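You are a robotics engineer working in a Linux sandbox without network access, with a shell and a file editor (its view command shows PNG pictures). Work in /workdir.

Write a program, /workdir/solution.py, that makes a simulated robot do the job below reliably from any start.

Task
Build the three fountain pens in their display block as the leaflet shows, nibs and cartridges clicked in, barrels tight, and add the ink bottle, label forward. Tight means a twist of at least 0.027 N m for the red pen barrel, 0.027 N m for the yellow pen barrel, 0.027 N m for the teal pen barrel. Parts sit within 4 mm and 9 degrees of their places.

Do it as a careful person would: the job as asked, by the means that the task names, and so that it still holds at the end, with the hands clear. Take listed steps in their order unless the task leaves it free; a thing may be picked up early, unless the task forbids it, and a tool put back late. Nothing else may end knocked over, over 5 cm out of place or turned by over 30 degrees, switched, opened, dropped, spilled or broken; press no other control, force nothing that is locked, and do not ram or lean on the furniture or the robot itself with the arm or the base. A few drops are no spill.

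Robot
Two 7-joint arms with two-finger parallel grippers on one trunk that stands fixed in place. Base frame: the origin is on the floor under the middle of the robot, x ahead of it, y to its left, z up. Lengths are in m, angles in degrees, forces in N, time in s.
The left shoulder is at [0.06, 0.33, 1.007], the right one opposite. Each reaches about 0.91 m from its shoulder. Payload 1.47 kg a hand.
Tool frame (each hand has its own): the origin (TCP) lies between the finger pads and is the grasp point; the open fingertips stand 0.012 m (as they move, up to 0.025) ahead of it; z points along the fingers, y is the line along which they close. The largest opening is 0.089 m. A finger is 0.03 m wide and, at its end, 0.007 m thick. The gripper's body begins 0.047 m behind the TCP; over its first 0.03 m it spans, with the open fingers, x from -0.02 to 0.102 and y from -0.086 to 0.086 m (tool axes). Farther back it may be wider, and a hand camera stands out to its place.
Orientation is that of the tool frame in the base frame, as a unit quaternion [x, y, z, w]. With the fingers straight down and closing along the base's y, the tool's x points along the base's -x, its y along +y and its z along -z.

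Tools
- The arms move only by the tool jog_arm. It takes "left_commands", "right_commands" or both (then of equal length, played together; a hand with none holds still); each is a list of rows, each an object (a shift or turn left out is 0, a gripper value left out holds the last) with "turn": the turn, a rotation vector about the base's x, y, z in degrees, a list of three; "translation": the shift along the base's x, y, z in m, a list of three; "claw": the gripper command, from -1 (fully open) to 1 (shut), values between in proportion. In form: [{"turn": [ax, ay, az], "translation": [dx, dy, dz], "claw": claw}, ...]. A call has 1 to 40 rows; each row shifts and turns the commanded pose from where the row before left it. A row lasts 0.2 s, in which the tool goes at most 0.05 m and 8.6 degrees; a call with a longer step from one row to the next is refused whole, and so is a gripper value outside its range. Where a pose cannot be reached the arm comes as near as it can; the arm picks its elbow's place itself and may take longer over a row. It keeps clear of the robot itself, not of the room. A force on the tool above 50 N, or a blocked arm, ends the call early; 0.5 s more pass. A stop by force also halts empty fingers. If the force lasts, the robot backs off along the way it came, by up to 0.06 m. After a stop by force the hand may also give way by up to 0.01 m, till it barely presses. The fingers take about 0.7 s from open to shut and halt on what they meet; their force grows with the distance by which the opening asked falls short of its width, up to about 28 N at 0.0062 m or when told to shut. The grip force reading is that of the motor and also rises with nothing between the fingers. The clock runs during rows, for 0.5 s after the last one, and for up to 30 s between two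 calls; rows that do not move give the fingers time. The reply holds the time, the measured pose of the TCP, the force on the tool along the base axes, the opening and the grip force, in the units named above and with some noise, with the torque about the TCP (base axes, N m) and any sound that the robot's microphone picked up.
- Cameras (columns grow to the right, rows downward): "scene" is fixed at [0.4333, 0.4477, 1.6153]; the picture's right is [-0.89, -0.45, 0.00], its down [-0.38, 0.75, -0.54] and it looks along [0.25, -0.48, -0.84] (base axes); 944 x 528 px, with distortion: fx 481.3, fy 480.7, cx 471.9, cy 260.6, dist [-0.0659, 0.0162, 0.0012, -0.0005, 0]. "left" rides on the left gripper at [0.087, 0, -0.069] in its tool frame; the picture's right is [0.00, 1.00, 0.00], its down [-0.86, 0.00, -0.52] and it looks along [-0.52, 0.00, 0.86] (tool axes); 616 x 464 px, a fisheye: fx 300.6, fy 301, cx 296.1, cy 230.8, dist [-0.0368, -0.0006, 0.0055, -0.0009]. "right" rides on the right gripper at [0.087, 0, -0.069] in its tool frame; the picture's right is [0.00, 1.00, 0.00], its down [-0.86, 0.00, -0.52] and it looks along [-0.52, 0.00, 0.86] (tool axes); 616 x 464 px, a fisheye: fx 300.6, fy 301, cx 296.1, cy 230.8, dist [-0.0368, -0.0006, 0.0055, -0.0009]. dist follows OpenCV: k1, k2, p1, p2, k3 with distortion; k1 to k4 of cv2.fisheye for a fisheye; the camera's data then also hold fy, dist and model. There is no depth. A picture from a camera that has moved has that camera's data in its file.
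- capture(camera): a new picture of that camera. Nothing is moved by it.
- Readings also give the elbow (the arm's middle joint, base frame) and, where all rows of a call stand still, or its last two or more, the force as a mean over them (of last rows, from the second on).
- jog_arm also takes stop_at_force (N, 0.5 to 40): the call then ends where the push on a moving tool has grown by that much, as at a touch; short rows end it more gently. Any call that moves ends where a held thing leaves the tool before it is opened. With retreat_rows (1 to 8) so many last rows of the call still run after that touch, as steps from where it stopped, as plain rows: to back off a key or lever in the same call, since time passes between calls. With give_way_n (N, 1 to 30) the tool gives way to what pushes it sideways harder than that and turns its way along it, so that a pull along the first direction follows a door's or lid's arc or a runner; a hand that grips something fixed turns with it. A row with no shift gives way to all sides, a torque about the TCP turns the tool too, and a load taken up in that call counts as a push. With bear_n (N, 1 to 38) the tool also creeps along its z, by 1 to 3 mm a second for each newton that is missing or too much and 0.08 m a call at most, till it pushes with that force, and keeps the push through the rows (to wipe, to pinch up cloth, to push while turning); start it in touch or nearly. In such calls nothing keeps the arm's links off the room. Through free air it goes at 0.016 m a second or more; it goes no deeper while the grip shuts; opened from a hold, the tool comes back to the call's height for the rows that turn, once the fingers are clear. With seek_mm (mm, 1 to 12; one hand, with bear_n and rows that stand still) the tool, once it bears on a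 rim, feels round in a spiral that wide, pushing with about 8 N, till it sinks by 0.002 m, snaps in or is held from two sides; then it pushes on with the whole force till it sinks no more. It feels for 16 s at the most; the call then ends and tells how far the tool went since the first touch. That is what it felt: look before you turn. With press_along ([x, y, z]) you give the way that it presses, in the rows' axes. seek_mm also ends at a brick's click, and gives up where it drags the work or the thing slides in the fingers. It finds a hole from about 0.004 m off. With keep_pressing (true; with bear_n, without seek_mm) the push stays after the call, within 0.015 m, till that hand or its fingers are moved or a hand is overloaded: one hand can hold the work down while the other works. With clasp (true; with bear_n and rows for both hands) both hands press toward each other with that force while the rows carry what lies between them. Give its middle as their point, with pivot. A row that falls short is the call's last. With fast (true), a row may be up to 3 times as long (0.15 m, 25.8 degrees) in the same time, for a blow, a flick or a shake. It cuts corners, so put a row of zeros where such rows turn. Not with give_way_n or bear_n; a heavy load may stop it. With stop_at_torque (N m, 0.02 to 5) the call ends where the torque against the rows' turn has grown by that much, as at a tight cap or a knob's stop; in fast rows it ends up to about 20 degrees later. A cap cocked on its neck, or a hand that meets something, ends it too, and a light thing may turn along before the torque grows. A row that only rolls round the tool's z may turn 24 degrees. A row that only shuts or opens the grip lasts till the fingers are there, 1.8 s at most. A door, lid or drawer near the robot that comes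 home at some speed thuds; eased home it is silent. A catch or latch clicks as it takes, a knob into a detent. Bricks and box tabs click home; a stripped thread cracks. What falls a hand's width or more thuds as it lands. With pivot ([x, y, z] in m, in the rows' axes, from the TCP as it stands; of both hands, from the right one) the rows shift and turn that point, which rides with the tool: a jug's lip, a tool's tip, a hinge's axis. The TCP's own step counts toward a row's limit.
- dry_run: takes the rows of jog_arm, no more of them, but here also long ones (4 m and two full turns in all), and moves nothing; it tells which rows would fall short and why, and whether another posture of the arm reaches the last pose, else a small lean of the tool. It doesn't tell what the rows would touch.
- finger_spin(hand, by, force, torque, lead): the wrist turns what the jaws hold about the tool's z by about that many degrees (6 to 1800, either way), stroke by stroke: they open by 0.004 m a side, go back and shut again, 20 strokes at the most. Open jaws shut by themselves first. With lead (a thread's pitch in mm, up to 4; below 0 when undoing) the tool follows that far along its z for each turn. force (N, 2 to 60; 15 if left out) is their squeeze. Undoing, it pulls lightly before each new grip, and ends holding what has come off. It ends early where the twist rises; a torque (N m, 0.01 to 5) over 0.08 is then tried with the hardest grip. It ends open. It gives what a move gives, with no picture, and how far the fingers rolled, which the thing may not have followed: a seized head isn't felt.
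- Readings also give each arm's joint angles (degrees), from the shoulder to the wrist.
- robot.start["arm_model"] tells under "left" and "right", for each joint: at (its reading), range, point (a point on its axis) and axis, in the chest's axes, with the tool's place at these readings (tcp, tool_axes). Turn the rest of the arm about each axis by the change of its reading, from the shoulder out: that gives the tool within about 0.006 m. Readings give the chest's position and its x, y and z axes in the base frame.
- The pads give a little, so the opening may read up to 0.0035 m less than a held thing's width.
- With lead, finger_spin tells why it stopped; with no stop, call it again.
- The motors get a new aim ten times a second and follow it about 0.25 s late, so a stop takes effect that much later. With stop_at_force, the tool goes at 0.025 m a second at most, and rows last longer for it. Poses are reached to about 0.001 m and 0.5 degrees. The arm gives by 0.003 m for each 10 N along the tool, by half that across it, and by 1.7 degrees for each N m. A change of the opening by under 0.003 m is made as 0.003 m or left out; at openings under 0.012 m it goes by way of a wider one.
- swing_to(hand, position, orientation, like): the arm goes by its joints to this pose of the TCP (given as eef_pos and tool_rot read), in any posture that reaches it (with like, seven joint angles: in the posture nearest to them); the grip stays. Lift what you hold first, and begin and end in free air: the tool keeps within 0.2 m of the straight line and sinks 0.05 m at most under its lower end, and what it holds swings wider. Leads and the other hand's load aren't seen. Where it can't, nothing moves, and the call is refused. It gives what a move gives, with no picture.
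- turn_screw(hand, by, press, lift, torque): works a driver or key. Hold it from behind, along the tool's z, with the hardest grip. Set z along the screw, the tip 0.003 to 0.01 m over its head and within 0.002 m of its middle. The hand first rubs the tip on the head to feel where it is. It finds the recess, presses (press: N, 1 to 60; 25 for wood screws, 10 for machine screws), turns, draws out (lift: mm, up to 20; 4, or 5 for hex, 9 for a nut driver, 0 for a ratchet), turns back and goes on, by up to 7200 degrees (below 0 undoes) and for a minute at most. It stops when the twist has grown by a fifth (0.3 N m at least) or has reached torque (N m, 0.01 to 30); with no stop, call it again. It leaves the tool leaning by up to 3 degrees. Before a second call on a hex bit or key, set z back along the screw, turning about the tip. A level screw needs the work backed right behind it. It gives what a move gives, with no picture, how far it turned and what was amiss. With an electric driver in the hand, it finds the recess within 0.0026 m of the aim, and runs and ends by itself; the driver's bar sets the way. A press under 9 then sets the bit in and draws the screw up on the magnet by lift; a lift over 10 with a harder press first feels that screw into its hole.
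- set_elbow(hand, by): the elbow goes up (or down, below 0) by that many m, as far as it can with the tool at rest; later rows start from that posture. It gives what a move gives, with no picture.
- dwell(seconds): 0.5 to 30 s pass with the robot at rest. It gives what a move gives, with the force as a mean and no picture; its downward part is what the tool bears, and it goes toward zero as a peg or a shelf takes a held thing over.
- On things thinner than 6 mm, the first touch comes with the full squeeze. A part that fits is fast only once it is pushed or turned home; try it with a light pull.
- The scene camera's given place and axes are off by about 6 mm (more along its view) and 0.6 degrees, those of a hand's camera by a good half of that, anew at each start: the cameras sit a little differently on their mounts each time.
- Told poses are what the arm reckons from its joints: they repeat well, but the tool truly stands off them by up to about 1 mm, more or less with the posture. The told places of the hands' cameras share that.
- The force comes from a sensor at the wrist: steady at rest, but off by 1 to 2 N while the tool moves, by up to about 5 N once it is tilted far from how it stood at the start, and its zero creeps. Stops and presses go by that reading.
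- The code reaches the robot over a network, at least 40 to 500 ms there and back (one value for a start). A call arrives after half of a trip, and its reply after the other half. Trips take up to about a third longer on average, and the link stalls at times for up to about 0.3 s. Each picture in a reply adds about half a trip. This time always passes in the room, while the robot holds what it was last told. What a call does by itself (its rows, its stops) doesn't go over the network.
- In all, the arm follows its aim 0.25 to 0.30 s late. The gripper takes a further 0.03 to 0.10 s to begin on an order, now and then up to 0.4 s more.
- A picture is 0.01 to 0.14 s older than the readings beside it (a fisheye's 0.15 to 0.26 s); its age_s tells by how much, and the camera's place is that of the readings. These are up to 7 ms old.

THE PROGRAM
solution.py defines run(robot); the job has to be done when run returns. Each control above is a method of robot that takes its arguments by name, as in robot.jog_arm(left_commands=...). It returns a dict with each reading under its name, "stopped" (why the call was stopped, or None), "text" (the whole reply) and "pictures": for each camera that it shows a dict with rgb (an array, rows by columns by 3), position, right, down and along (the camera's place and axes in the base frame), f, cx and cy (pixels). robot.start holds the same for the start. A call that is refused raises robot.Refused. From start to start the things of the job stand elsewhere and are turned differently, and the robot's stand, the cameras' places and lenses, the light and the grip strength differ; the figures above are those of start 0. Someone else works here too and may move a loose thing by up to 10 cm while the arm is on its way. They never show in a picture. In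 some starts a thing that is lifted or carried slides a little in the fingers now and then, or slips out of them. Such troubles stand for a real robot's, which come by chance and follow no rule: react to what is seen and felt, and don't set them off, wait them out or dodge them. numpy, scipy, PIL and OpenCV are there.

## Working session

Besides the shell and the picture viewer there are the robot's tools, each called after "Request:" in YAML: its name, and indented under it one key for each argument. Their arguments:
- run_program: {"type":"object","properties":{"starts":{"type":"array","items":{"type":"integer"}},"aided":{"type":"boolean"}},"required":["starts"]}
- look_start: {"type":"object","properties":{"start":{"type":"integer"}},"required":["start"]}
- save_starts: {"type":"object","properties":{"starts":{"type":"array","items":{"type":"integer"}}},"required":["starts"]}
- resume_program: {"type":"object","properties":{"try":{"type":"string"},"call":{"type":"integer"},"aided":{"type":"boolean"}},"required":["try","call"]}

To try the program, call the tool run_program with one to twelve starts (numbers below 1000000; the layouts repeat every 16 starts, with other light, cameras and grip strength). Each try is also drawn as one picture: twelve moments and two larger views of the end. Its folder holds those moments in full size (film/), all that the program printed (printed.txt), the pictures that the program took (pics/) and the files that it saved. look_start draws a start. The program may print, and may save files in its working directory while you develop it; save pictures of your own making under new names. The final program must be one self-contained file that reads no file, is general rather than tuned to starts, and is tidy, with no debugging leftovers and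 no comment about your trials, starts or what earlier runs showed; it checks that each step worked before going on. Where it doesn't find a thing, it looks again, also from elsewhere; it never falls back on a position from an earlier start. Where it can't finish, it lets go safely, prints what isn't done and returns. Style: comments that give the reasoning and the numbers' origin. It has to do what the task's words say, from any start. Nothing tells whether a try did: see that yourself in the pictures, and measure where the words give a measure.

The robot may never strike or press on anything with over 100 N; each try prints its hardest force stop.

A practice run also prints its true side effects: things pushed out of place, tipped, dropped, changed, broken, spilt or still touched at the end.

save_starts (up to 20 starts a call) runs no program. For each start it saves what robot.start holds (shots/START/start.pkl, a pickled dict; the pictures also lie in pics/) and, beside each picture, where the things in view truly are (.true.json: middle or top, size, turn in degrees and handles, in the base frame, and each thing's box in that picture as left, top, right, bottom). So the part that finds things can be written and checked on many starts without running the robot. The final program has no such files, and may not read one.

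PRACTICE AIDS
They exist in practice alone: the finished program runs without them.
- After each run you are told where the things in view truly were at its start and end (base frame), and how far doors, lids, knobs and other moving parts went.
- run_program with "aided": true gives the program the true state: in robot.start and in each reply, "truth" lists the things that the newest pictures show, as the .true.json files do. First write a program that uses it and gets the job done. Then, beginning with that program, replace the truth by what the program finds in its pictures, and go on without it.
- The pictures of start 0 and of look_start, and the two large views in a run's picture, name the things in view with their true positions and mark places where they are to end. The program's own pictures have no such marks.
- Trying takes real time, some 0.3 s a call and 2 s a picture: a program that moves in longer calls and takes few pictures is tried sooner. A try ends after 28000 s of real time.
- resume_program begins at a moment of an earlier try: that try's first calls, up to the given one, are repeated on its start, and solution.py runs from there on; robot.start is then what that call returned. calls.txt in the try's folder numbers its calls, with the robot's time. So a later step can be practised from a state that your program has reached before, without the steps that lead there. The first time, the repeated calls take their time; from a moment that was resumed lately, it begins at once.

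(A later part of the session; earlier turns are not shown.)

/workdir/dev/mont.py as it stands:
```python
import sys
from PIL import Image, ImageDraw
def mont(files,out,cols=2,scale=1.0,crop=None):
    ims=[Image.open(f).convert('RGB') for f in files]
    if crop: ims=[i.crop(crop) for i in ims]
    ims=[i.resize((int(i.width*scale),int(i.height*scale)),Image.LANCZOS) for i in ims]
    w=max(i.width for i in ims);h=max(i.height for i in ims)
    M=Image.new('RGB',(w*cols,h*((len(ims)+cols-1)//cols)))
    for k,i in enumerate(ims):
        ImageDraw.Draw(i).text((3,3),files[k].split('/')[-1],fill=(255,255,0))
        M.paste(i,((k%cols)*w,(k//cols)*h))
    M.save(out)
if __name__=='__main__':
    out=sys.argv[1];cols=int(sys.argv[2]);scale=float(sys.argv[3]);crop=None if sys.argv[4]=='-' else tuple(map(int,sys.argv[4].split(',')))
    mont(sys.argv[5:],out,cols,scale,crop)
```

```bash
cd /workdir; cut -c1-230 runs/015_start1/printed.txt | head -150
```

```text
over l 4.8 p [0.56   0.2997 0.9697] e [ 0.  -0.3 -0.3] F [-0.5  0.1  0.9] M [ 0.    0.02 -0.01] g 0.0888 0.1 q [  0 -15   3 142  -4  18   7]   1.3s
over r 9.9 p [ 0.5597 -0.2996  0.9709] e [-0.3  0.4  0.9] F [-0.2 -0.2 -0.1] M [ 0.01 -0.02  0.01] g 0.0888 0.2 q [  3 -15   1 142  -6  18   9]   1.3s
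over r 10.9 p [ 0.5597 -0.2996  0.9706] e [-0.3  0.4  0.6] F [0.  0.  0.1] M [-0.01  0.03 -0.01] g 0.0888 0.0 q [  3 -15   1 142  -6  18   9]   0.7s
===== teal pen cap
tilt 32 -26.54799772411145 -51.54799772411144
over l 14.1 p [0.6574 0.2922 0.8389] e [ 0.4  0.2 -1.1] F [-1.1  0.   0.6] M [ 0.04 -0.1   0.07] g 0.0297 0.0 q [ 11  23 -15 112  54  39 -94]   2.3s
   T teal pen cap [0.657, 0.292, 0.775] -103.0 0 [0.744, 0.806] rel [ -0.4  -0.2 -63.9]
go l 15.0 p [0.6573 0.2916 0.8146] e [ 0.3 -0.4 -0.4] F [-1.   0.3  0.7] M [ 0.01 -0.09  0.05] g 0.0297 0.1 q [ 10  25 -13 112  57  37 -98]   0.9s
feel l 16.7 p [0.6573 0.2921 0.7896] e [ 0.3  0.1 -0.4] F [-0.8  0.   0.8] M [ 0.05 -0.05  0.05] g 0.0297 0.1 q [   9   28  -12  111   60   35 -101]   1.2s
grip l 17.7 p [0.6572 0.2921 0.7895] e [ 0.2  0.1 -0.5] F [-1.   0.1  0.8] M [ 0.04 -0.08  0.06] g 0.0168 27.6 q [   9   28  -12  112   60   35 -101]   1.4s
go l 18.9 p [0.6568 0.292  0.8241] e [-0.2  0.  -0.9] F [-0.9  0.   0.2] M [ 0.03 -0.1   0.05] g 0.0168 28.0 q [ 10  24 -13 112  56  38 -96]   2.0s
   T teal pen cap [0.656, 0.292, 0.81] -102.0 0 [0.779, 0.841] rel [ -0.8  -0.  -14.1]
over l 22.4 p [ 0.7983 -0.0387  0.8259] e [ 1.1 -0.4 -0.1] F [-1.   0.1  0.4] M [ 0.02 -0.08  0.03] g 0.0168 28.1 q [ 38  66 -24  50  31  37 -13]   3.9s
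   T teal pen cap [0.797, -0.039, 0.811] -77.0 0 [0.78, 0.842] rel [ -1.3  -0.3 -14.9]
go l 23.6 p [ 0.7982 -0.0381  0.8215] e [ 0.7 -0.4 -0.5] F [-0.9  0.1  0.6] M [ 0.02 -0.07  0.02] g 0.0168 27.3 q [ 38  66 -24  50  31  36 -13]   1.5s
feel l 25.7 p [ 0.7976 -0.0384  0.8126] e [ 0.1 -0.7 14.6] F [-1.1  0.1  0.9] M [ 0.01 -0.02  0.01] g 0.0168 27.7 q [ 38  66 -23  50  31  35 -13] STOP  1.9s
peck l 26.9 p [ 0.7978 -0.0382  0.8147] e [0.8 0.4 0.1] F [-0.9  0.   0.4] M [ 0.02 -0.07  0.03] g 0.0168 27.4 q [ 38  66 -23  50  31  35 -13]   1.2s
feel l 28.1 p [ 0.7981 -0.0388  0.8129] e [ 1.1 -0.2 14.9] F [-0.9  0.   0.3] M [ 0.02 -0.08  0.03] g 0.0168 27.5 q [ 38  66 -23  50  31  35 -13] STOP  1.4s
peck l 29.4 p [ 0.7975 -0.038   0.8144] e [ 1.  -0.3 -0.2] F [-1.1  0.1  0.7] M [ 0.02 -0.07  0.03] g 0.0168 28.3 q [ 38  66 -23  51  31  35 -13]   1.8s
feel l 31.7 p [ 0.7975 -0.0377  0.8034] e [ 1.  -0.   5.4] F [-0.7 -0.2  1. ] M [ 0.03 -0.06  0.04] g 0.0168 28.0 q [ 37  67 -22  51  31  34 -13] STOP  2.7s
peck l 33.0 p [ 0.7968 -0.0387  0.8053] e [ 0.8 -0.2 -0.1] F [-0.8  0.6  0.5] M [0.05 0.   0.01] g 0.0168 27.5 q [ 38  67 -23  51  30  34 -13]   2.2s
feel l 34.3 p [ 0.7969 -0.0386  0.8034] e [ 0.9 -0.   5.4] F [-0.8  0.4  1.2] M [ 0.02 -0.04  0.02] g 0.0168 27.5 q [ 38  67 -22  51  30  34 -13] STOP  2.5s
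peck l 35.5 p [ 0.796  -0.0378  0.8051] e [ 0.5 -0.1 -0.3] F [-0.9 -0.1  0.5] M [ 0.03 -0.07  0.04] g 0.0168 28.6 q [ 38  66 -22  52  30  34 -13]   2.7s
feel l 37.0 p [ 0.7961 -0.0379  0.7977] e [ 0.6 -0.2 -0.3] F [-0.7  0.1  0.5] M [ 0.01 -0.05  0.01] g 0.0168 27.8 q [ 38  67 -22  51  31  33 -13]   2.6s
SUNK after 4
grip l 38.0 p [ 0.7961 -0.0378  0.7977] e [ 0.6 -0.1 -0.3] F [-0.8 -0.2  0.8] M [ 0.05 -0.04  0.04] g 0.0297 0.1 q [ 38  67 -22  52  31  33 -13]   1.3s
go l 39.1 p [ 0.7966 -0.0375  0.8375] e [ 1.1  0.2 -0.5] F [-1.2  0.3  0.6] M [ 0.01 -0.1   0.02] g 0.0297 0.1 q [ 38  64 -23  51  29  37 -12]   0.9s
   T teal pen cap [0.795, -0.038, 0.781] -74.0 0 [0.75, 0.812] rel [ -1.6  -0.5 -56.5]
===== yellow pen cap
tilt 30 -23.13464490588008 -48.13464490588008
over l 41.9 p [0.6301 0.1757 0.8403] e [ 0.1 -0.3  0.3] F [-1.1  0.   0.4] M [ 0.03 -0.12  0.06] g 0.0297 0.1 q [ 20  19  -8 118  49  26 -76]   2.1s
   T yellow pen cap [0.63, 0.176, 0.775] -103.0 0 [0.744, 0.806] rel [ -0.1   0.3 -65.3]
go l 42.8 p [0.6313 0.1752 0.8156] e [ 1.3 -0.8  0.6] F [-0.9 -0.2  0.6] M [ 0.07 -0.08  0.05] g 0.0297 0.0 q [ 19  22  -6 118  53  24 -80]   0.9s
feel l 44.5 p [0.631  0.1756 0.7901] e [ 1.  -0.4  0.1] F [-0.7  0.   0.6] M [ 0.05 -0.06  0.05] g 0.0297 0.1 q [ 17  25  -3 117  57  21 -84]   1.8s
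grip l 45.5 p [0.631  0.1755 0.7901] e [ 1.  -0.5  0.1] F [-0.7  0.2  1. ] M [ 0.06 -0.1   0.05] g 0.0168 27.6 q [ 17  25  -3 117  57  21 -84]   1.7s
go l 46.7 p [0.6304 0.1762 0.8246] e [ 0.4  0.2 -0.4] F [-1.   0.2  0.5] M [ 0.01 -0.1   0.04] g 0.0168 27.6 q [ 19  20  -6 118  51  24 -78]   2.3s
   T yellow pen cap [0.629, 0.176, 0.81] -103.0 0 [0.779, 0.841] rel [ -1.4  -0.2 -14.6]
over l 49.5 p [0.7858 0.0199 0.8259] e [ 1.1 -0.4 -0.1] F [-0.9  0.2  0.6] M [ 0.   -0.06  0.02] g 0.0168 28.4 q [ 37  56 -22  66  29  32 -15]   3.0s
   T yellow pen cap [0.784, 0.02, 0.811] -78.0 0 [0.78, 0.842] rel [ -1.8   0.1 -14.9]
go l 50.4 p [0.7863 0.0204 0.8221] e [ 0.8 -0.3  0.1] F [-0.5 -0.2  0.7] M [ 0.05 -0.01  0.04] g 0.0168 27.7 q [ 36  56 -21  66  29  32 -15]   1.5s
feel l 52.4 p [0.786  0.0206 0.8128] e [ 0.5 -0.1 14.8] F [-1.1  0.2  0.2] M [0.   0.   0.01] g 0.0168 28.0 q [ 36  57 -21  66  29  31 -15] STOP  2.5s
peck l 53.6 p [0.7858 0.0188 0.8159] e [ 0.8 -1.   1.1] F [-1.   0.   0.5] M [ 0.03 -0.08  0.03] g 0.0168 27.8 q [ 36  57 -21  66  29  31 -15]   2.1s
feel l 54.9 p [0.7857 0.0203 0.8128] e [ 0.7  0.5 14.8] F [-1.1  0.7  0.3] M [ 0.08 -0.04  0.02] g 0.0168 28.1 q [ 36  57 -21  66  29  31 -15] STOP  1.4s
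peck l 56.1 p [0.7854 0.0205 0.8157] e [ 0.9 -0.2  0.9] F [-0.9  0.1  0.5] M [ 0.02 -0.07  0.02] g 0.0168 27.7 q [ 36  57 -21  66  29  31 -15]   1.8s
feel l 58.5 p [0.7853 0.0203 0.8041] e [ 0.8 -0.4  6.1] F [-0.7  0.2  1.2] M [ 0.   -0.05  0.01] g 0.0168 28.0 q [ 36  58 -20  66  29  30 -16] STOP  2.4s
peck l 59.7 p [0.7854 0.0202 0.8062] e [1.4 0.4 0.1] F [-0.9  1.5  0.6] M [ 0.12 -0.09  0.03] g 0.0168 27.7 q [ 36  57 -20  66  29  30 -15]   1.6s
feel l 61.0 p [0.7846 0.02   0.8041] e [0.6 0.2 6.1] F [-0.9  1.   0.8] M [ 0.07 -0.06  0.02] g 0.0168 27.2 q [ 36  58 -21  66  29  30 -15] STOP  1.7s
peck l 62.2 p [0.7849 0.0201 0.8067] e [ 1.4 -0.5  0.6] F [-1.1  1.6  0.4] M [ 0.11 -0.05  0.02] g 0.0168 27.7 q [ 36  57 -20  67  29  30 -15]   3.1s
feel l 63.6 p [0.7844 0.0202 0.8043] e [ 0.9 -0.5  6.3] F [-0.6  0.9  1.1] M [ 0.05 -0.07  0.01] g 0.0168 28.1 q [ 36  57 -20  67  29  29 -16] STOP  1.8s
peck l 64.8 p [0.785  0.0205 0.806 ] e [ 1.  -1.  -0.1] F [-0.9  0.2  0.5] M [ 0.   -0.07  0.02] g 0.0168 28.1 q [ 36  57 -20  67  29  29 -16]   1.4s
feel l 66.5 p [0.785  0.0213 0.7977] e [ 1.  -0.3 -0.3] F [-0.8  0.2  0.4] M [ 0.   -0.06  0.  ] g 0.0168 28.1 q [ 36  58 -20  67  29  29 -16]   1.6s
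SUNK after 5
grip l 67.5 p [0.785  0.0212 0.7978] e [ 1.  -0.3 -0.2] F [-0.7  0.1  0.9] M [ 0.03 -0.02  0.02] g 0.03 0.1 q [ 36  58 -20  67  29  29 -16]   1.3s
go l 68.5 p [0.7848 0.021  0.8377] e [ 0.8 -0.6 -0.3] F [-0.9  0.2  0.3] M [ 0.   -0.09  0.01] g 0.03 0.0 q [ 36  54 -21  67  28  32 -14]   0.6s
   T yellow pen cap [0.784, 0.021, 0.781] -77.0 0 [0.75, 0.812] rel [ -0.8   0.  -56.7]
===== red pen cap
tilt 30 -19.409340961237504 -44.409340961237504
over l 71.3 p [0.6433 0.2338 0.8398] e [ 0.3 -0.2 -0.2] F [-0.8  0.1  0.4] M [ 0.02 -0.07  0.04] g 0.03 0.0 q [ 13  19  -6 117  48  28 -77]   2.8s
   T red pen cap [0.643, 0.234, 0.775] -103.0 0 [0.744, 0.806] rel [ -0.3   0.2 -64.8]
go l 72.2 p [0.6437 0.2336 0.8152] e [ 0.7 -0.4  0.2] F [-0.8 -0.1  0.5] M [ 0.05 -0.08  0.05] g 0.03 0.1 q [ 12  22  -5 117  52  25 -81]   1.0s
feel l 73.8 p [0.6439 0.2337 0.7903] e [ 0.9 -0.3  0.3] F [-1.  -0.1  0.6] M [ 0.04 -0.09  0.05] g 0.03 0.0 q [ 10  25  -3 117  55  23 -85]   2.2s
grip l 75.1 p [0.6437 0.2337 0.7901] e [ 0.7 -0.3  0.1] F [-0.7  0.5  0.5] M [-0.02 -0.08  0.02] g 0.0171 27.7 q [ 10  25  -3 117  55  23 -85]   1.8s
go l 76.3 p [0.643  0.2332 0.8251] e [-0.  -0.8  0.1] F [-0.9  0.   0.4] M [ 0.03 -0.08  0.04] g 0.0171 27.8 q [ 12  21  -5 117  50  26 -79]   2.2s
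   T red pen cap [0.643, 0.233, 0.81] -103.0 1 [0.779, 0.841] rel [  0.   -0.2 -15.1]
over l 79.1 p [0.7733 0.0787 0.8263] e [ 1.  -0.4  0.3] F [-0.9  0.1  0.7] M [ 0.02 -0.04  0.02] g 0.0171 28.0 q [ 34  48 -19  80  28  25 -17]   3.2s
   T red pen cap [0.773, 0.078, 0.811] -78.0 1 [0.78, 0.842] rel [ -0.3  -0.7 -15.3]
go l 80.1 p [0.7725 0.0796 0.8214] e [ 0.9 -0.5 -0.6] F [-0.8  0.3  0.4] M [-0.01 -0.06  0.  ] g 0.0171 27.9 q [ 34  48 -19  80  28  25 -17]   1.4s
feel l 83.0 p [0.7727 0.0791 0.804 ] e [ 1.1 -1.   6. ] F [-0.6  0.2  1.1] M [ 0.01 -0.04  0.01] g 0.0171 28.1 q [ 33  50 -18  80  28  23 -18] STOP  3.0s
peck l 84.2 p [0.7716 0.0788 0.8058] e [ 0.5 -0.4 -0.2] F [-1.1  0.4  0.2] M [ 0.02 -0.11  0.01] g 0.0171 27.8 q [ 34  49 -18  80  28  23 -17]   1.3s
feel l 85.5 p [0.7719 0.0789 0.8042] e [ 0.8 -0.3  6.2] F [-0.7  0.4  0.9] M [-0.01 -0.06  0.  ] g 0.0171 27.7 q [ 34  50 -18  80  28  23 -17] STOP  2.1s
peck l 86.7 p [0.7719 0.0788 0.8061] e [ 1.3 -1.3  0.1] F [-0.7  0.1  0.5] M [ 0.01 -0.03  0.01] g 0.0171 27.4 q [ 34  49 -18  80  28  23 -17]   2.1s
feel l 88.2 p [0.7716 0.0793 0.7979] e [ 1.  -0.8 -0.1] F [-0.7  0.1  0.4] M [ 0.   -0.05  0.01] g 0.0171 27.8 q [ 33  50 -18  81  29  22 -18]   2.2s
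SUNK after 2
grip l 89.2 p [0.7716 0.0793 0.7979] e [ 1.  -0.8 -0.1] F [-0.5  0.3  0.5] M [-0.02 -0.03 -0.01] g 0.03 0.1 q [ 33  50 -18  81  29  22 -18]   1.3s
go l 90.2 p [0.7709 0.0797 0.8377] e [ 0.4 -0.4 -0.3] F [-0.9  0.4  0.3] M [-0.03 -0.07  0.  ] g 0.03 0.0 q [ 34  46 -19  80  27  26 -16]   1.6s
   T red pen cap [0.771, 0.079, 0.781] -78.0 0 [0.75, 0.812] rel [  0.1  -0.7 -56.7]
over r 91.2 p [ 0.56   -0.2998  0.9705] e [0.  0.2 0.5] F [ 0.4 -0.2  0.7] M [0.   0.12 0.01] g 0.0888 0.0 q [  3 -15   1 142  -6  18   9]   0.9s
===== teal nib unit
tilt 33 -26.54799772411145 -51.54799772411144
over l 93.8 p [0.5831 0.2473 0.8402] e [ 0.1 -0.7  0.2] F [-1.   0.2  0.8] M [ 0.03 -0.08  0.05] g 0.03 0.0 q [  4  10   1 129  56  29 -94]   1.7s
   T teal nib unit [0.583, 0.248, 0.785] -103.0 0 [0.764, 0.807] rel [ -0.1   0.7 -55.2]
go l 94.8 p [0.5835 0.2473 0.822 ] e [ 0.5 -0.7 -0. ] F [-0.8  0.3  0.6] M [ 0.01 -0.08  0.04] g 0.03 0.1 q [  3  12   1 129  59  28 -98]   0.9s
feel l 96.4 p [0.5837 0.2477 0.7968] e [ 0.7 -0.3 -0.2] F [-0.8  0.2  0.8] M [ 0.02 -0.06  0.04] g 0.03 0.1 q [   6   16   -1  128   65   26 -104]   2.0s
grip l 97.4 p [0.5837 0.2477 0.797 ] e [ 0.7 -0.3 -0. ] F [-1.1  0.4  1. ] M [ 0.01 -0.09  0.05] g 0.0108 28.0 q [   6   16   -1  128   65   26 -104]   1.1s
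go l 98.7 p [0.5831 0.2478 0.8318] e [ 0.1 -0.2 -0.2] F [-1.  -0.1  0.4] M [ 0.05 -0.09  0.06] g 0.0108 28.2 q [  7  11  -3 129  58  29 -97]   1.3s
   T teal nib unit [0.583, 0.248, 0.82] -103.0 1 [0.799, 0.842] rel [ -0.1   0.2 -11.8]
over l 101.8 p [ 0.7981 -0.0388  0.8524] e [ 0.9 -0.5 -0.6] F [-1.2  0.1  0.6] M [ 0.01 -0.09  0.03] g 0.0108 27.9 q [ 36  62 -19  52  24  36 -10]   5.2s
   T teal nib unit [0.797, -0.039, 0.841] -78.0 1 [0.82, 0.863] rel [ -1.1  -0.2 -11.4]
go l 102.7 p [ 0.7981 -0.0385  0.8492] e [ 0.6 -0.8  0.2] F [-1.   0.3  0.7] M [ 0.   -0.05  0.01] g 0.0108 27.9 q [ 36  62 -19  52  24  36 -10]   1.0s
feel l 106.1 p [ 0.7985 -0.0382  0.8223] e [ 1.  -0.5  0.3] F [-1.   0.1  0.7] M [ 0.02 -0.06  0.03] g 0.0108 27.7 q [ 36  64 -18  52  24  33 -11]   4.2s
SUNK after 0
push l 107.4 p [ 0.7983 -0.0377  0.8203] e [ 1.4 -0.3  2.3] F [-1.1  0.1  2.8] M [ 0.01 -0.1   0.03] g 0.0108 28.0 q [ 36  64 -18  53  24  32 -11]   1.7s
push l 108.6 p [ 0.7979 -0.0382  0.8201] e [ 1.4 -0.7  6.1] F [-1.   0.1  5.9] M [ 0.04 -0.1   0.03] g 0.0108 27.8 q [ 36  64 -18  53  24  32 -11]   2.0s
push l 109.8 p [ 0.7987 -0.0383  0.82  ] e [ 2.4 -1.1 10. ] F [-1.4  0.3  9. ] M [ 0.02 -0.1   0.03] g 0.0108 27.6 q [ 36  64 -18  53  24  32 -11]   1.8s
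push l 111.0 p [ 0.7983 -0.0386  0.8196] e [ 2.7 -1.7 13.6] F [-1.1  0.2 12. ] M [ 0.01 -0.08  0.02] g 0.0108 27.8 q [ 36  64 -17  54  24  31 -12]   2.3s
push l 112.3 p [ 0.7985 -0.0385  0.8184] e [ 3.3 -2.1 16.4] F [-1.5  0.4 14.2] M [-0.01 -0.08  0.02] g 0.0108 27.7 q [ 36  64 -17  54  24  30 -12]  ['heard: snap'] 1.6s
ease l 114.5 p [ 0.7992 -0.0384  0.82  ] e [ 0.8 -0.2  1.1] F [-1.3 -0.5  0.7] M [-0.04 -0.07  0.03] g 0.0108 27.6 q [ 35  64 -17  52  24  33 -11]   3.0s
CLICK True 4
grip l 116.3 p [ 0.7992 -0.0384  0.8198] e [ 0.8 -0.2  0.9] F [-0.9  0.2  0.7] M [ 0.   -0.06  0.02] g 0.03 0.0 q [ 35  64 -17  52  24  33 -11]   1.9s
go l 117.4 p [ 0.7988 -0.039   0.8597] e [ 0.4 -0.8  0.8] F [-0.8  0.1  0.5] M [ 0.02 -0.05  0.01] g 0.03 0.1 q [ 35  61 -18  51  23  37 -10]   0.6s
   T teal nib unit [0.797, -0.038, 0.808] -76.0 0 [0.786, 0.829] rel [ -1.8   1.  -51.7]
===== yellow nib unit
tilt 30 -23.13464490588008 -48.13464490588008
over l 120.7 p [0.5979 0.3055 0.8408] e [ 0.9 -0.5  0.8] F [-0.8  0.1  0.6] M [ 0.02 -0.07  0.04] g 0.03 0.1 q [  3  12  -5 126  50  32 -91]   3.1s
   T yellow nib unit [0.597, 0.306, 0.785] -103.0 0 [0.764, 0.807] rel [ -0.9   0.5 -55.8]
go l 121.7 p [0.5981 0.3054 0.8226] e [ 1.1 -0.6  0.6] F [-0.6  0.2  0.5] M [-0.01 -0.06  0.02] g 0.03 0.1 q [  2  14  -4 126  52  31 -94]   0.9s
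feel l 123.3 p [0.5982 0.306  0.7978] e [ 1.2 -0.   0.8] F [-1.1  0.   0.6] M [ 0.05 -0.11  0.06] g 0.03 0.0 q [  5  18  -7 125  58  29 -99]   1.2s
grip l 124.3 p [0.5973 0.3053 0.7978] e [ 0.3 -0.7  0.8] F [-0.8  0.1  0.6] M [ 0.02 -0.07  0.03] g 0.0108 28.3 q [  5  17  -7 125  58  29 -99]   1.0s
go l 125.7 p [0.5978 0.3057 0.8331] e [ 0.8 -0.3  1.1] F [-1.   0.2  0.4] M [ 0.02 -0.09  0.04] g 0.0108 28.1 q [  6  13  -8 125  52  32 -92]   1.4s
   T yellow nib unit [0.597, 0.306, 0.821] -103.0 1 [0.799, 0.843] rel [ -0.8   0.3 -12.1]
over l 128.6 p [0.7861 0.0189 0.8534] e [ 1.4 -1.4  0.4] F [-1.1  0.4  0.6] M [-0.03 -0.08  0.  ] g 0.0108 27.6 q [ 36  54 -21  65  26  34 -13]   3.9s
   T yellow nib unit [0.785, 0.02, 0.841] -78.0 1 [0.819, 0.862] rel [ -1.1   1.1 -12.4]
go l 129.6 p [0.7859 0.02   0.85  ] e [ 1.4 -0.7  1. ] F [-1.   0.   0.6] M [ 0.03 -0.08  0.03] g 0.0108 27.4 q [ 36  54 -20  66  26  34 -13]   1.4s
feel l 133.0 p [0.7857 0.0203 0.8227] e [ 1.2 -0.4  0.7] F [-0.7  0.2  0.3] M [ 0.   -0.06  0.01] g 0.0108 28.1 q [ 35  56 -19  66  26  31 -14]   5.5s
SUNK after 0
push l 134.2 p [0.7854 0.0205 0.8211] e [ 1.5 -0.5  3.1] F [-0.9  0.3  3. ] M [ 0.02 -0.11  0.02] g 0.0108 28.1 q [ 36  56 -19  67  26  30 -14]   2.2s
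push l 135.5 p [0.7853 0.0204 0.821 ] e [ 1.7 -0.7  7. ] F [-0.5  0.2  5.7] M [ 0.04 -0.04  0.02] g 0.0108 27.7 q [ 36  56 -19  67  26  30 -14]   2.5s
push l 136.7 p [0.7861 0.0201 0.8207] e [ 2.8 -1.1 10.7] F [-1.1  0.3  9.1] M [ 0.04 -0.07  0.02] g 0.0108 27.9 q [ 35  56 -19  67  26  30 -14]   2.6s
push l 137.9 p [0.7862 0.0196 0.8205] e [ 3.7 -1.9 14.5] F [-1.   0.2 12.5] M [ 0.02 -0.05  0.01] g 0.0108 28.1 q [ 35  56 -19  68  27  29 -14]   1.5s
push l 139.2 p [0.7862 0.0203 0.8191] e [ 4.6 -1.9 17.1] F [-1.2  0.4 14.9] M [ 0.04 -0.03  0.01] g 0.0108 27.7 q [ 35  56 -19  68  27  29 -14]  ['heard: snap'] 1.5s
ease l 140.6 p [0.7861 0.0205 0.8196] e [ 0.3  0.2 -0.1] F [-1.  -0.1  0.4] M [-0.02 -0.08  0.01] g 0.0108 28.1 q [ 35  56 -19  66  26  31 -14]   2.0s
CLICK True 4
grip l 141.7 p [0.7863 0.0195 0.8212] e [ 0.5 -0.8  1.5] F [-1.   0.1  0.4] M [ 0.   -0.1   0.02] g 0.0297 0.0 q [ 35  56 -19  66  26  31 -13]   1.0s
go l 142.8 p [0.7866 0.0199 0.8615] e [ 0.8 -0.4  1.8] F [-0.8  0.4  0.1] M [-0.03 -0.1   0.  ] g 0.0297 0.1 q [ 35  53 -20  65  24  35 -12]   1.2s
   T yellow nib unit [0.785, 0.021, 0.808] -77.0 0 [0.786, 0.829] rel [ -1.6   1.1 -53.5]
===== red nib unit
tilt 30 -19.409340961237504 -44.409340961237504
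over l 145.5 p [0.5705 0.189  0.8416] e [ 0.5 -1.   1.6] F [-1.1  0.1  0.8] M [ 0.04 -0.1   0.06] g 0.0297 0.0 q [ 20   8  -6 132  52  20 -76]   2.6s
   T red nib unit [0.57, 0.19, 0.785] -103.0 0 [0.764, 0.807] rel [ -0.5   1.  -56.6]
go l 146.6 p [0.5712 0.1894 0.824 ] e [ 1.2 -0.6  2. ] F [-0.6  0.1  0.7] M [ 0.02 -0.05  0.03] g 0.0297 0.1 q [ 20  11  -5 132  56  18 -80]   1.1s
feel l 148.2 p [0.5708 0.1894 0.7989] e [ 0.8 -0.6  1.9] F [-0.8  0.   0.5] M [ 0.03 -0.08  0.05] g 0.0297 0.1 q [ 18  15  -2 131  63  16 -87]   1.7s
grip l 149.2 p [0.5707 0.1894 0.7989] e [ 0.7 -0.6  1.9] F [-0.9  0.   0.4] M [ 0.02 -0.09  0.04] g 0.0108 27.8 q [ 18  15  -2 131  63  16 -87]   1.2s
go l 150.4 p [0.5707 0.1897 0.8337] e [ 0.7 -0.3  1.7] F [-0.7  0.5  0.5] M [-0.02 -0.05  0.  ] g 0.0108 28.3 q [ 20  10  -5 132  54  19 -77]   1.2s
   T red nib unit [0.57, 0.191, 0.82] -103.0 1 [0.799, 0.842] rel [ -0.7   1.3 -13.7]
over l 152.8 p [0.7737 0.0782 0.8549] e [ 1.4 -0.9  1.9] F [-0.8  0.   0.1] M [ 0.02 -0.09  0.02] g 0.0108 27.6 q [ 35  46 -21  79  27  29 -16]   4.2s
   T red nib unit [0.772, 0.079, 0.841] -79.0 1 [0.82, 0.863] rel [ -1.7   0.8 -13.9]
go l 153.7 p [0.7733 0.0786 0.8509] e [ 0.7 -0.5  1.9] F [-0.7  0.   0.6] M [ 0.02 -0.04  0.02] g 0.0108 28.0 q [ 35  46 -21  79  27  28 -16]   0.9s
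feel l 157.2 p [0.7737 0.0787 0.8243] e [ 1.1 -0.4  2.3] F [-0.8  0.2  0.4] M [-0.01 -0.07  0.  ] g 0.0108 27.8 q [ 34  48 -19  80  28  25 -17]   4.2s
SUNK after 0
push l 158.4 p [0.7729 0.0788 0.8217] e [ 0.8 -0.5  3.7] F [-0.6  0.   3. ] M [ 0.   -0.06  0.01] g 0.0108 28.0 q [ 34  48 -19  80  28  25 -17]   2.5s
push l 159.6 p [0.7741 0.0789 0.8217] e [ 2.1 -0.4  7.7] F [-0.8 -0.3  6.2] M [ 0.01 -0.01  0.01] g 0.0108 27.5 q [ 34  48 -19  80  28  25 -17]   2.2s
push l 160.8 p [0.7748 0.0785 0.8214] e [ 3.6 -0.9 11.4] F [-1.1  0.2  9.8] M [ 0.   -0.02  0.  ] g 0.0108 28.0 q [ 34  48 -19  80  28  24 -17]   1.5s
push l 162.1 p [0.7747 0.0785 0.8212] e [ 4.9 -1.2 15.2] F [-1.  -0.1 13.2] M [ 0.02 -0.03  0.02] g 0.0108 28.3 q [ 34  48 -19  80  28  24 -17]   1.6s
push l 163.3 p [0.7738 0.0786 0.8201] e [ 5.2 -1.4 18.1] F [-0.6  0.  15.2] M [ 0.03 -0.07  0.01] g 0.0108 27.7 q [ 34  48 -18  81  28  23 -18]  ['heard: snap'] 2.5s
ease l 164.9 p [0.775  0.0787 0.823 ] e [1.3 0.  2.3] F [-1.   0.   0.3] M [ 0.02 -0.1   0.02] g 0.0108 28.3 q [ 34  49 -19  79  28  26 -16]   2.9s
CLICK True 4
grip l 165.9 p [0.7751 0.0786 0.8233] e [ 1.4 -0.1  2.6] F [-1.   0.   0.6] M [ 0.02 -0.08  0.02] g 0.03 0.2 q [ 34  48 -19  79  28  26 -16]   1.2s
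go l 166.9 p [0.7752 0.0786 0.8632] e [ 1.5 -0.1  2.5] F [-0.9 -0.1  0.3] M [ 0.03 -0.09  0.03] g 0.03 0.1 q [ 36  46 -22  78  28  30 -16]   0.9s
RESYNC
   T red nib unit [0.773, 0.079, 0.808] -79.0 0 [0.786, 0.829] rel [ -2.2   0.4 -55.2]
```

View /workdir/start0/pics/000_scene.png

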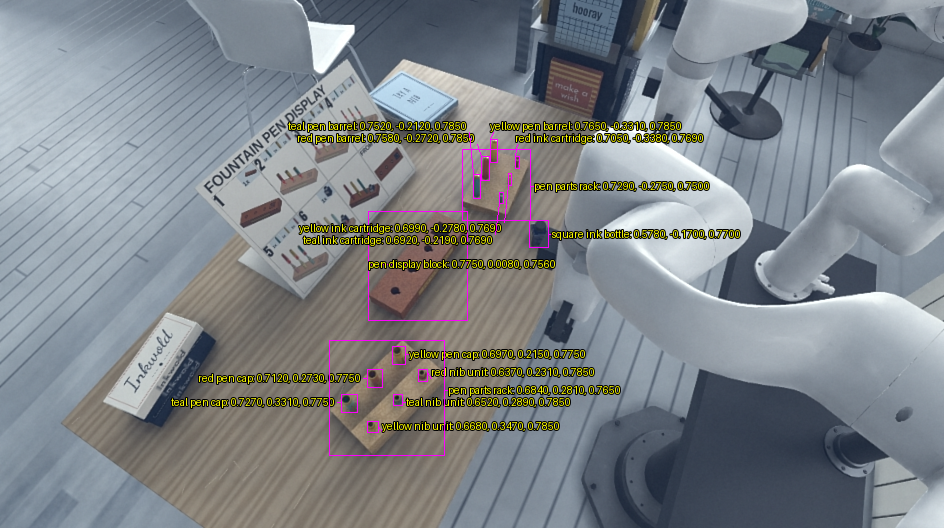

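```bash
cd /workdir; ls runs/015_start1/pics | grep png | tr '\n' ' '; cut -c1-200 runs/015_start1/printed.txt | sed -n 150,185p
```

```text
000_left.png 000_right.png 000_scene.png 003_left.png 007_right.png 011_left.png 016_left.png 019_left.png 034_left.png 037_left.png 042_left.png 045_left.png 063_left.png 065_left.png 071_left.png 074_left.png 085_left.png 088_left.png 094_left.png 097_left.png 110_left.png 113_left.png 118_left.png 121_left.png 134_left.png 136_left.png 142_left.png 144_left.png 157_left.png 160_right.png 166_right.png 168_right.png    T red nib unit [0.773, 0.079, 0.808] -79.0 0 [0.786, 0.829] rel [ -2.2   0.4 -55.2]
over l 170.7 p [0.5597 0.2996 0.9703] e [-0.3 -0.4  0.3] F [-0.6  0.1  0.3] M [-0.01 -0.04 -0.02] g 0.03 0.0 q [ 43 -18 -39 140 -34  22  29]   2.3s
===== red ink cartridge
tilt 32 29.866713647663815 1.3126032374634675
over r 173.1 p [ 0.6711 -0.3158  0.8403] e [0.1 0.2 0.3] F [ 0.4 -0.1  0.6] M [-0.01  0.11  0.01] g 0.0297 0.1 q [  3  20  -1 124   1   5  -1]   1.7s
   T red ink cartridge [0.671, -0.316, 0.769] -85.0 0 [0.745, 0.793] rel [ -0.1  -0.2 -71.3]
go r 174.3 p [ 0.6711 -0.3154  0.7978] e [ 0.1  0.6 -0.2] F [ 0.2 -0.2  0.5] M [0.01 0.08 0.03] g 0.0297 0.0 q [  2  25  -1 124   1  -1  -1]   0.8s
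feel r 175.9 p [ 0.6709 -0.3151  0.7729] e [-0.1  0.9 -0.1] F [ 0.4 -0.1  0.6] M [0.01 0.12 0.02] g 0.0297 0.2 q [  2  29   0 123   1  -4  -1]   0.9s
grip r 177.1 p [ 0.6708 -0.3151  0.7729] e [-0.2  0.9 -0.1] F [ 0.4 -0.2  0.5] M [0.   0.1  0.02] g 0.0072 28.2 q [  2  29   0 123   1  -4  -1]   1.6s
go r 178.4 p [ 0.6707 -0.3155  0.8082] e [-0.3  0.5  0.2] F [ 0.3 -0.4  0.7] M [0.04 0.11 0.03] g 0.0072 28.4 q [  2  24  -1 124   1   0  -1]   1.4s
   T red ink cartridge [0.671, -0.316, 0.804] -85.0 1 [0.78, 0.828] rel [ 0.3 -0.5 -4.2]
over r 181.8 p [0.772  0.0794 0.8651] e [-0.3  0.4  0.1] F [0.4 0.  0.6] M [-0.02  0.1   0.01] g 0.0072 28.0 q [27 59  5 52 -6 37  3]   5.6s
   T red ink cartridge [0.772, 0.079, 0.861] -57.0 0 [0.837, 0.885] rel [ 0.  -0.4 -4.1]
go r 182.8 p [0.7734 0.0794 0.8613] e [0.1 0.4 0.3] F [ 0.2 -0.3  0.6] M [0.   0.08 0.02] g 0.0072 28.2 q [27 60  5 52 -6 37  3]   1.6s
feel r 185.0 p [0.7736 0.0798 0.8517] e [0.3 0.8 3.7] F [ 0.3 -0.4  1.4] M [0.01 0.09 0.04] g 0.0072 27.9 q [27 60  5 52 -6 36  3] STOP  4.2s
peck r 186.2 p [0.7728 0.0793 0.854 ] e [-0.1  1.   0.3] F [ 0.2 -0.3  0.6] M [0.01 0.08 0.03] g 0.0072 28.6 q [27 60  5 52 -6 36  3]   2.1s
feel r 187.6 p [0.7731 0.079  0.8521] e [0.2 0.7 4.1] F [ 0.4 -0.3  1.2] M [0.02 0.1  0.04] g 0.0072 28.4 q [27 60  5 52 -6 36  3] STOP  2.2s
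peck r 188.8 p [0.7725 0.08   0.8536] e [-0.   1.  -0.1] F [ 0.3 -0.4  0.4] M [0.03 0.08 0.03] g 0.0072 27.6 q [28 60  5 52 -6 36  3]   1.5s
feel r 190.3 p [0.7724 0.0803 0.8522] e [-0.1  1.3  4.2] F [ 0.4 -0.3  1.2] M [0.01 0.08 0.03] g 0.0072 27.8 q [28 60  5 52 -6 36  3] STOP  1.8s
peck r 191.5 p [0.7722 0.08   0.8534] e [-0.7  0.3 -0.3] F [ 0.2 -0.3  0.4] M [0.01 0.07 0.03] g 0.0072 28.2 q [28 60  5 52 -6 36  3]   1.9s
feel r 192.8 p [0.7728 0.0803 0.8519] e [-0.1  0.6  3.9] F [ 0.2 -0.5  1.4] M [0.02 0.08 0.04] g 0.0072 28.1 q [28 60  5 52 -6 36  3] STOP  1.9s
peck r 194.1 p [0.7738 0.0799 0.8533] e [ 0.1  0.2 -0.4] F [ 0.2 -0.4  0.5] M [0.02 0.07 0.03] g 0.0072 27.7 q [27 60  5 51 -6 36  3]   1.6s
feel r 195.5 p [0.7741 0.0805 0.852 ] e [0.4 0.8 4. ] F [ 0.2 -0.5  1.5] M [0.03 0.07 0.03] g 0.0072 28.2 q [27 61  5 51 -6 36  3] STOP  2.0s
peck r 196.7 p [0.774  0.079  0.8536] e [-0.1 -0.  -0.1] F [ 0.2 -0.3  0.4] M [0.01 0.06 0.02] g 0.0072 27.6 q [27 60  5 52 -6 36  3]   2.2s
feel r 197.9 p [0.7739 0.0793 0.8531] e [-0.2  0.3  5.1] F [ 0.4 -0.5  0.6] M [0.04 0.09 0.05] g 0.0072 27.9 q [27 60  5 51 -6 36  3] STOP  3.2s
peck r 199.1 p [0.7733 0.079  0.8543] e [-0.4  0.7  0.6] F [ 0.4 -0.4  0.3] M [0.03 0.08 0.05] g 0.0072 28.0 q [27 60  5 52 -6 36  3]   2.0s
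feel r 200.5 p [0.7735 0.079  0.852 ] e [-0.2  0.7  4. ] F [ 0.3 -0.4  1.1] M [0.03 0.08 0.04] g 0.0072 27.7 q [27 60  5 52 -6 36  3] STOP  3.0s
peck r 201.7 p [0.7722 0.0786 0.8536] e [ 0.1  0.3 -0.1] F [ 0.3 -0.4  0.5] M [0.03 0.08 0.04] g 0.0072 28.2 q [27 60  5 53 -6 36  3]   2.6s
feel r 203.2 p [0.7722 0.079  0.852 ] e [0.1 0.7 4. ] F [ 0.4 -0.4  1.1] M [0.03 0.08 0.04] g 0.0072 27.6 q [27 60  5 53 -6 36  3] STOP  3.2s
peck r 204.4 p [0.7721 0.0802 0.8537] e [-0.   0.5  0. ] F [ 0.5 -0.3  0.2] M [0.01 0.09 0.04] g 0.0072 27.8 q [28 60  5 52 -6 36  3]   2.6s
feel r 205.8 p [0.7726 0.0802 0.8522] e [0.5 0.5 4.2] F [ 0.3 -0.3  1.3] M [-0.01  0.08  0.02] g 0.0072 27.8 q [28 60  5 52 -6 36  3] STOP  2.8s
peck r 207.0 p [0.7729 0.0803 0.8535] e [-0.4 -0.1 -0.2] F [ 0.3 -0.3  0.3] M [0.01 0.08 0.03] g 0.0072 27.7 q [28 60  5 52 -6 36  3]   2.4s
feel r 208.4 p [0.7732 0.0807 0.8518] e [-0.1  0.3  3.8] F [ 0.2 -0.4  1.3] M [0.02 0.07 0.04] g 0.0072 27.6 q [28 61  5 52 -6 36  3] STOP  2.7s
peck r 209.6 p [0.7746 0.0801 0.8535] e [ 0.1  0.4 -0.2] F [ 0.4 -0.3  0.5] M [0.   0.09 0.03] g 0.0072 28.4 q [27 61  5 51 -6 36  3]   3.0s
feel r 211.0 p [0.7744 0.0806 0.8519] e [-0.1  0.9  3.9] F [ 0.3 -0.5  1.4] M [0.03 0.09 0.05] g 0.0072 28.5 q [28 61  5 51 -6 36  3] STOP  1.9s
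peck r 212.3 p [0.7739 0.0791 0.854 ] e [-0.6  0.8  0.3] F [ 0.4 -0.4  0.6] M [0.   0.11 0.03] g 0.0072 28.1 q [27 60  5 52 -6 36  3]   1.5s
```

```bash
cd /workdir; P=runs/015_start1/pics; python3 dev/mont.py /tmp/m1.png 3 1.0 - $P/003_left.png $P/007_right.png $P/011_left.png $P/016_left.png $P/019_left.png $P/034_left.png; python3 dev/mont.py /tmp/m2.png 3 1.0 - $P/088_left.png $P/094_left.png $P/097_left.png $P/110_left.png $P/160_right.png $P/168_right.png
```

```text
(no output)
```

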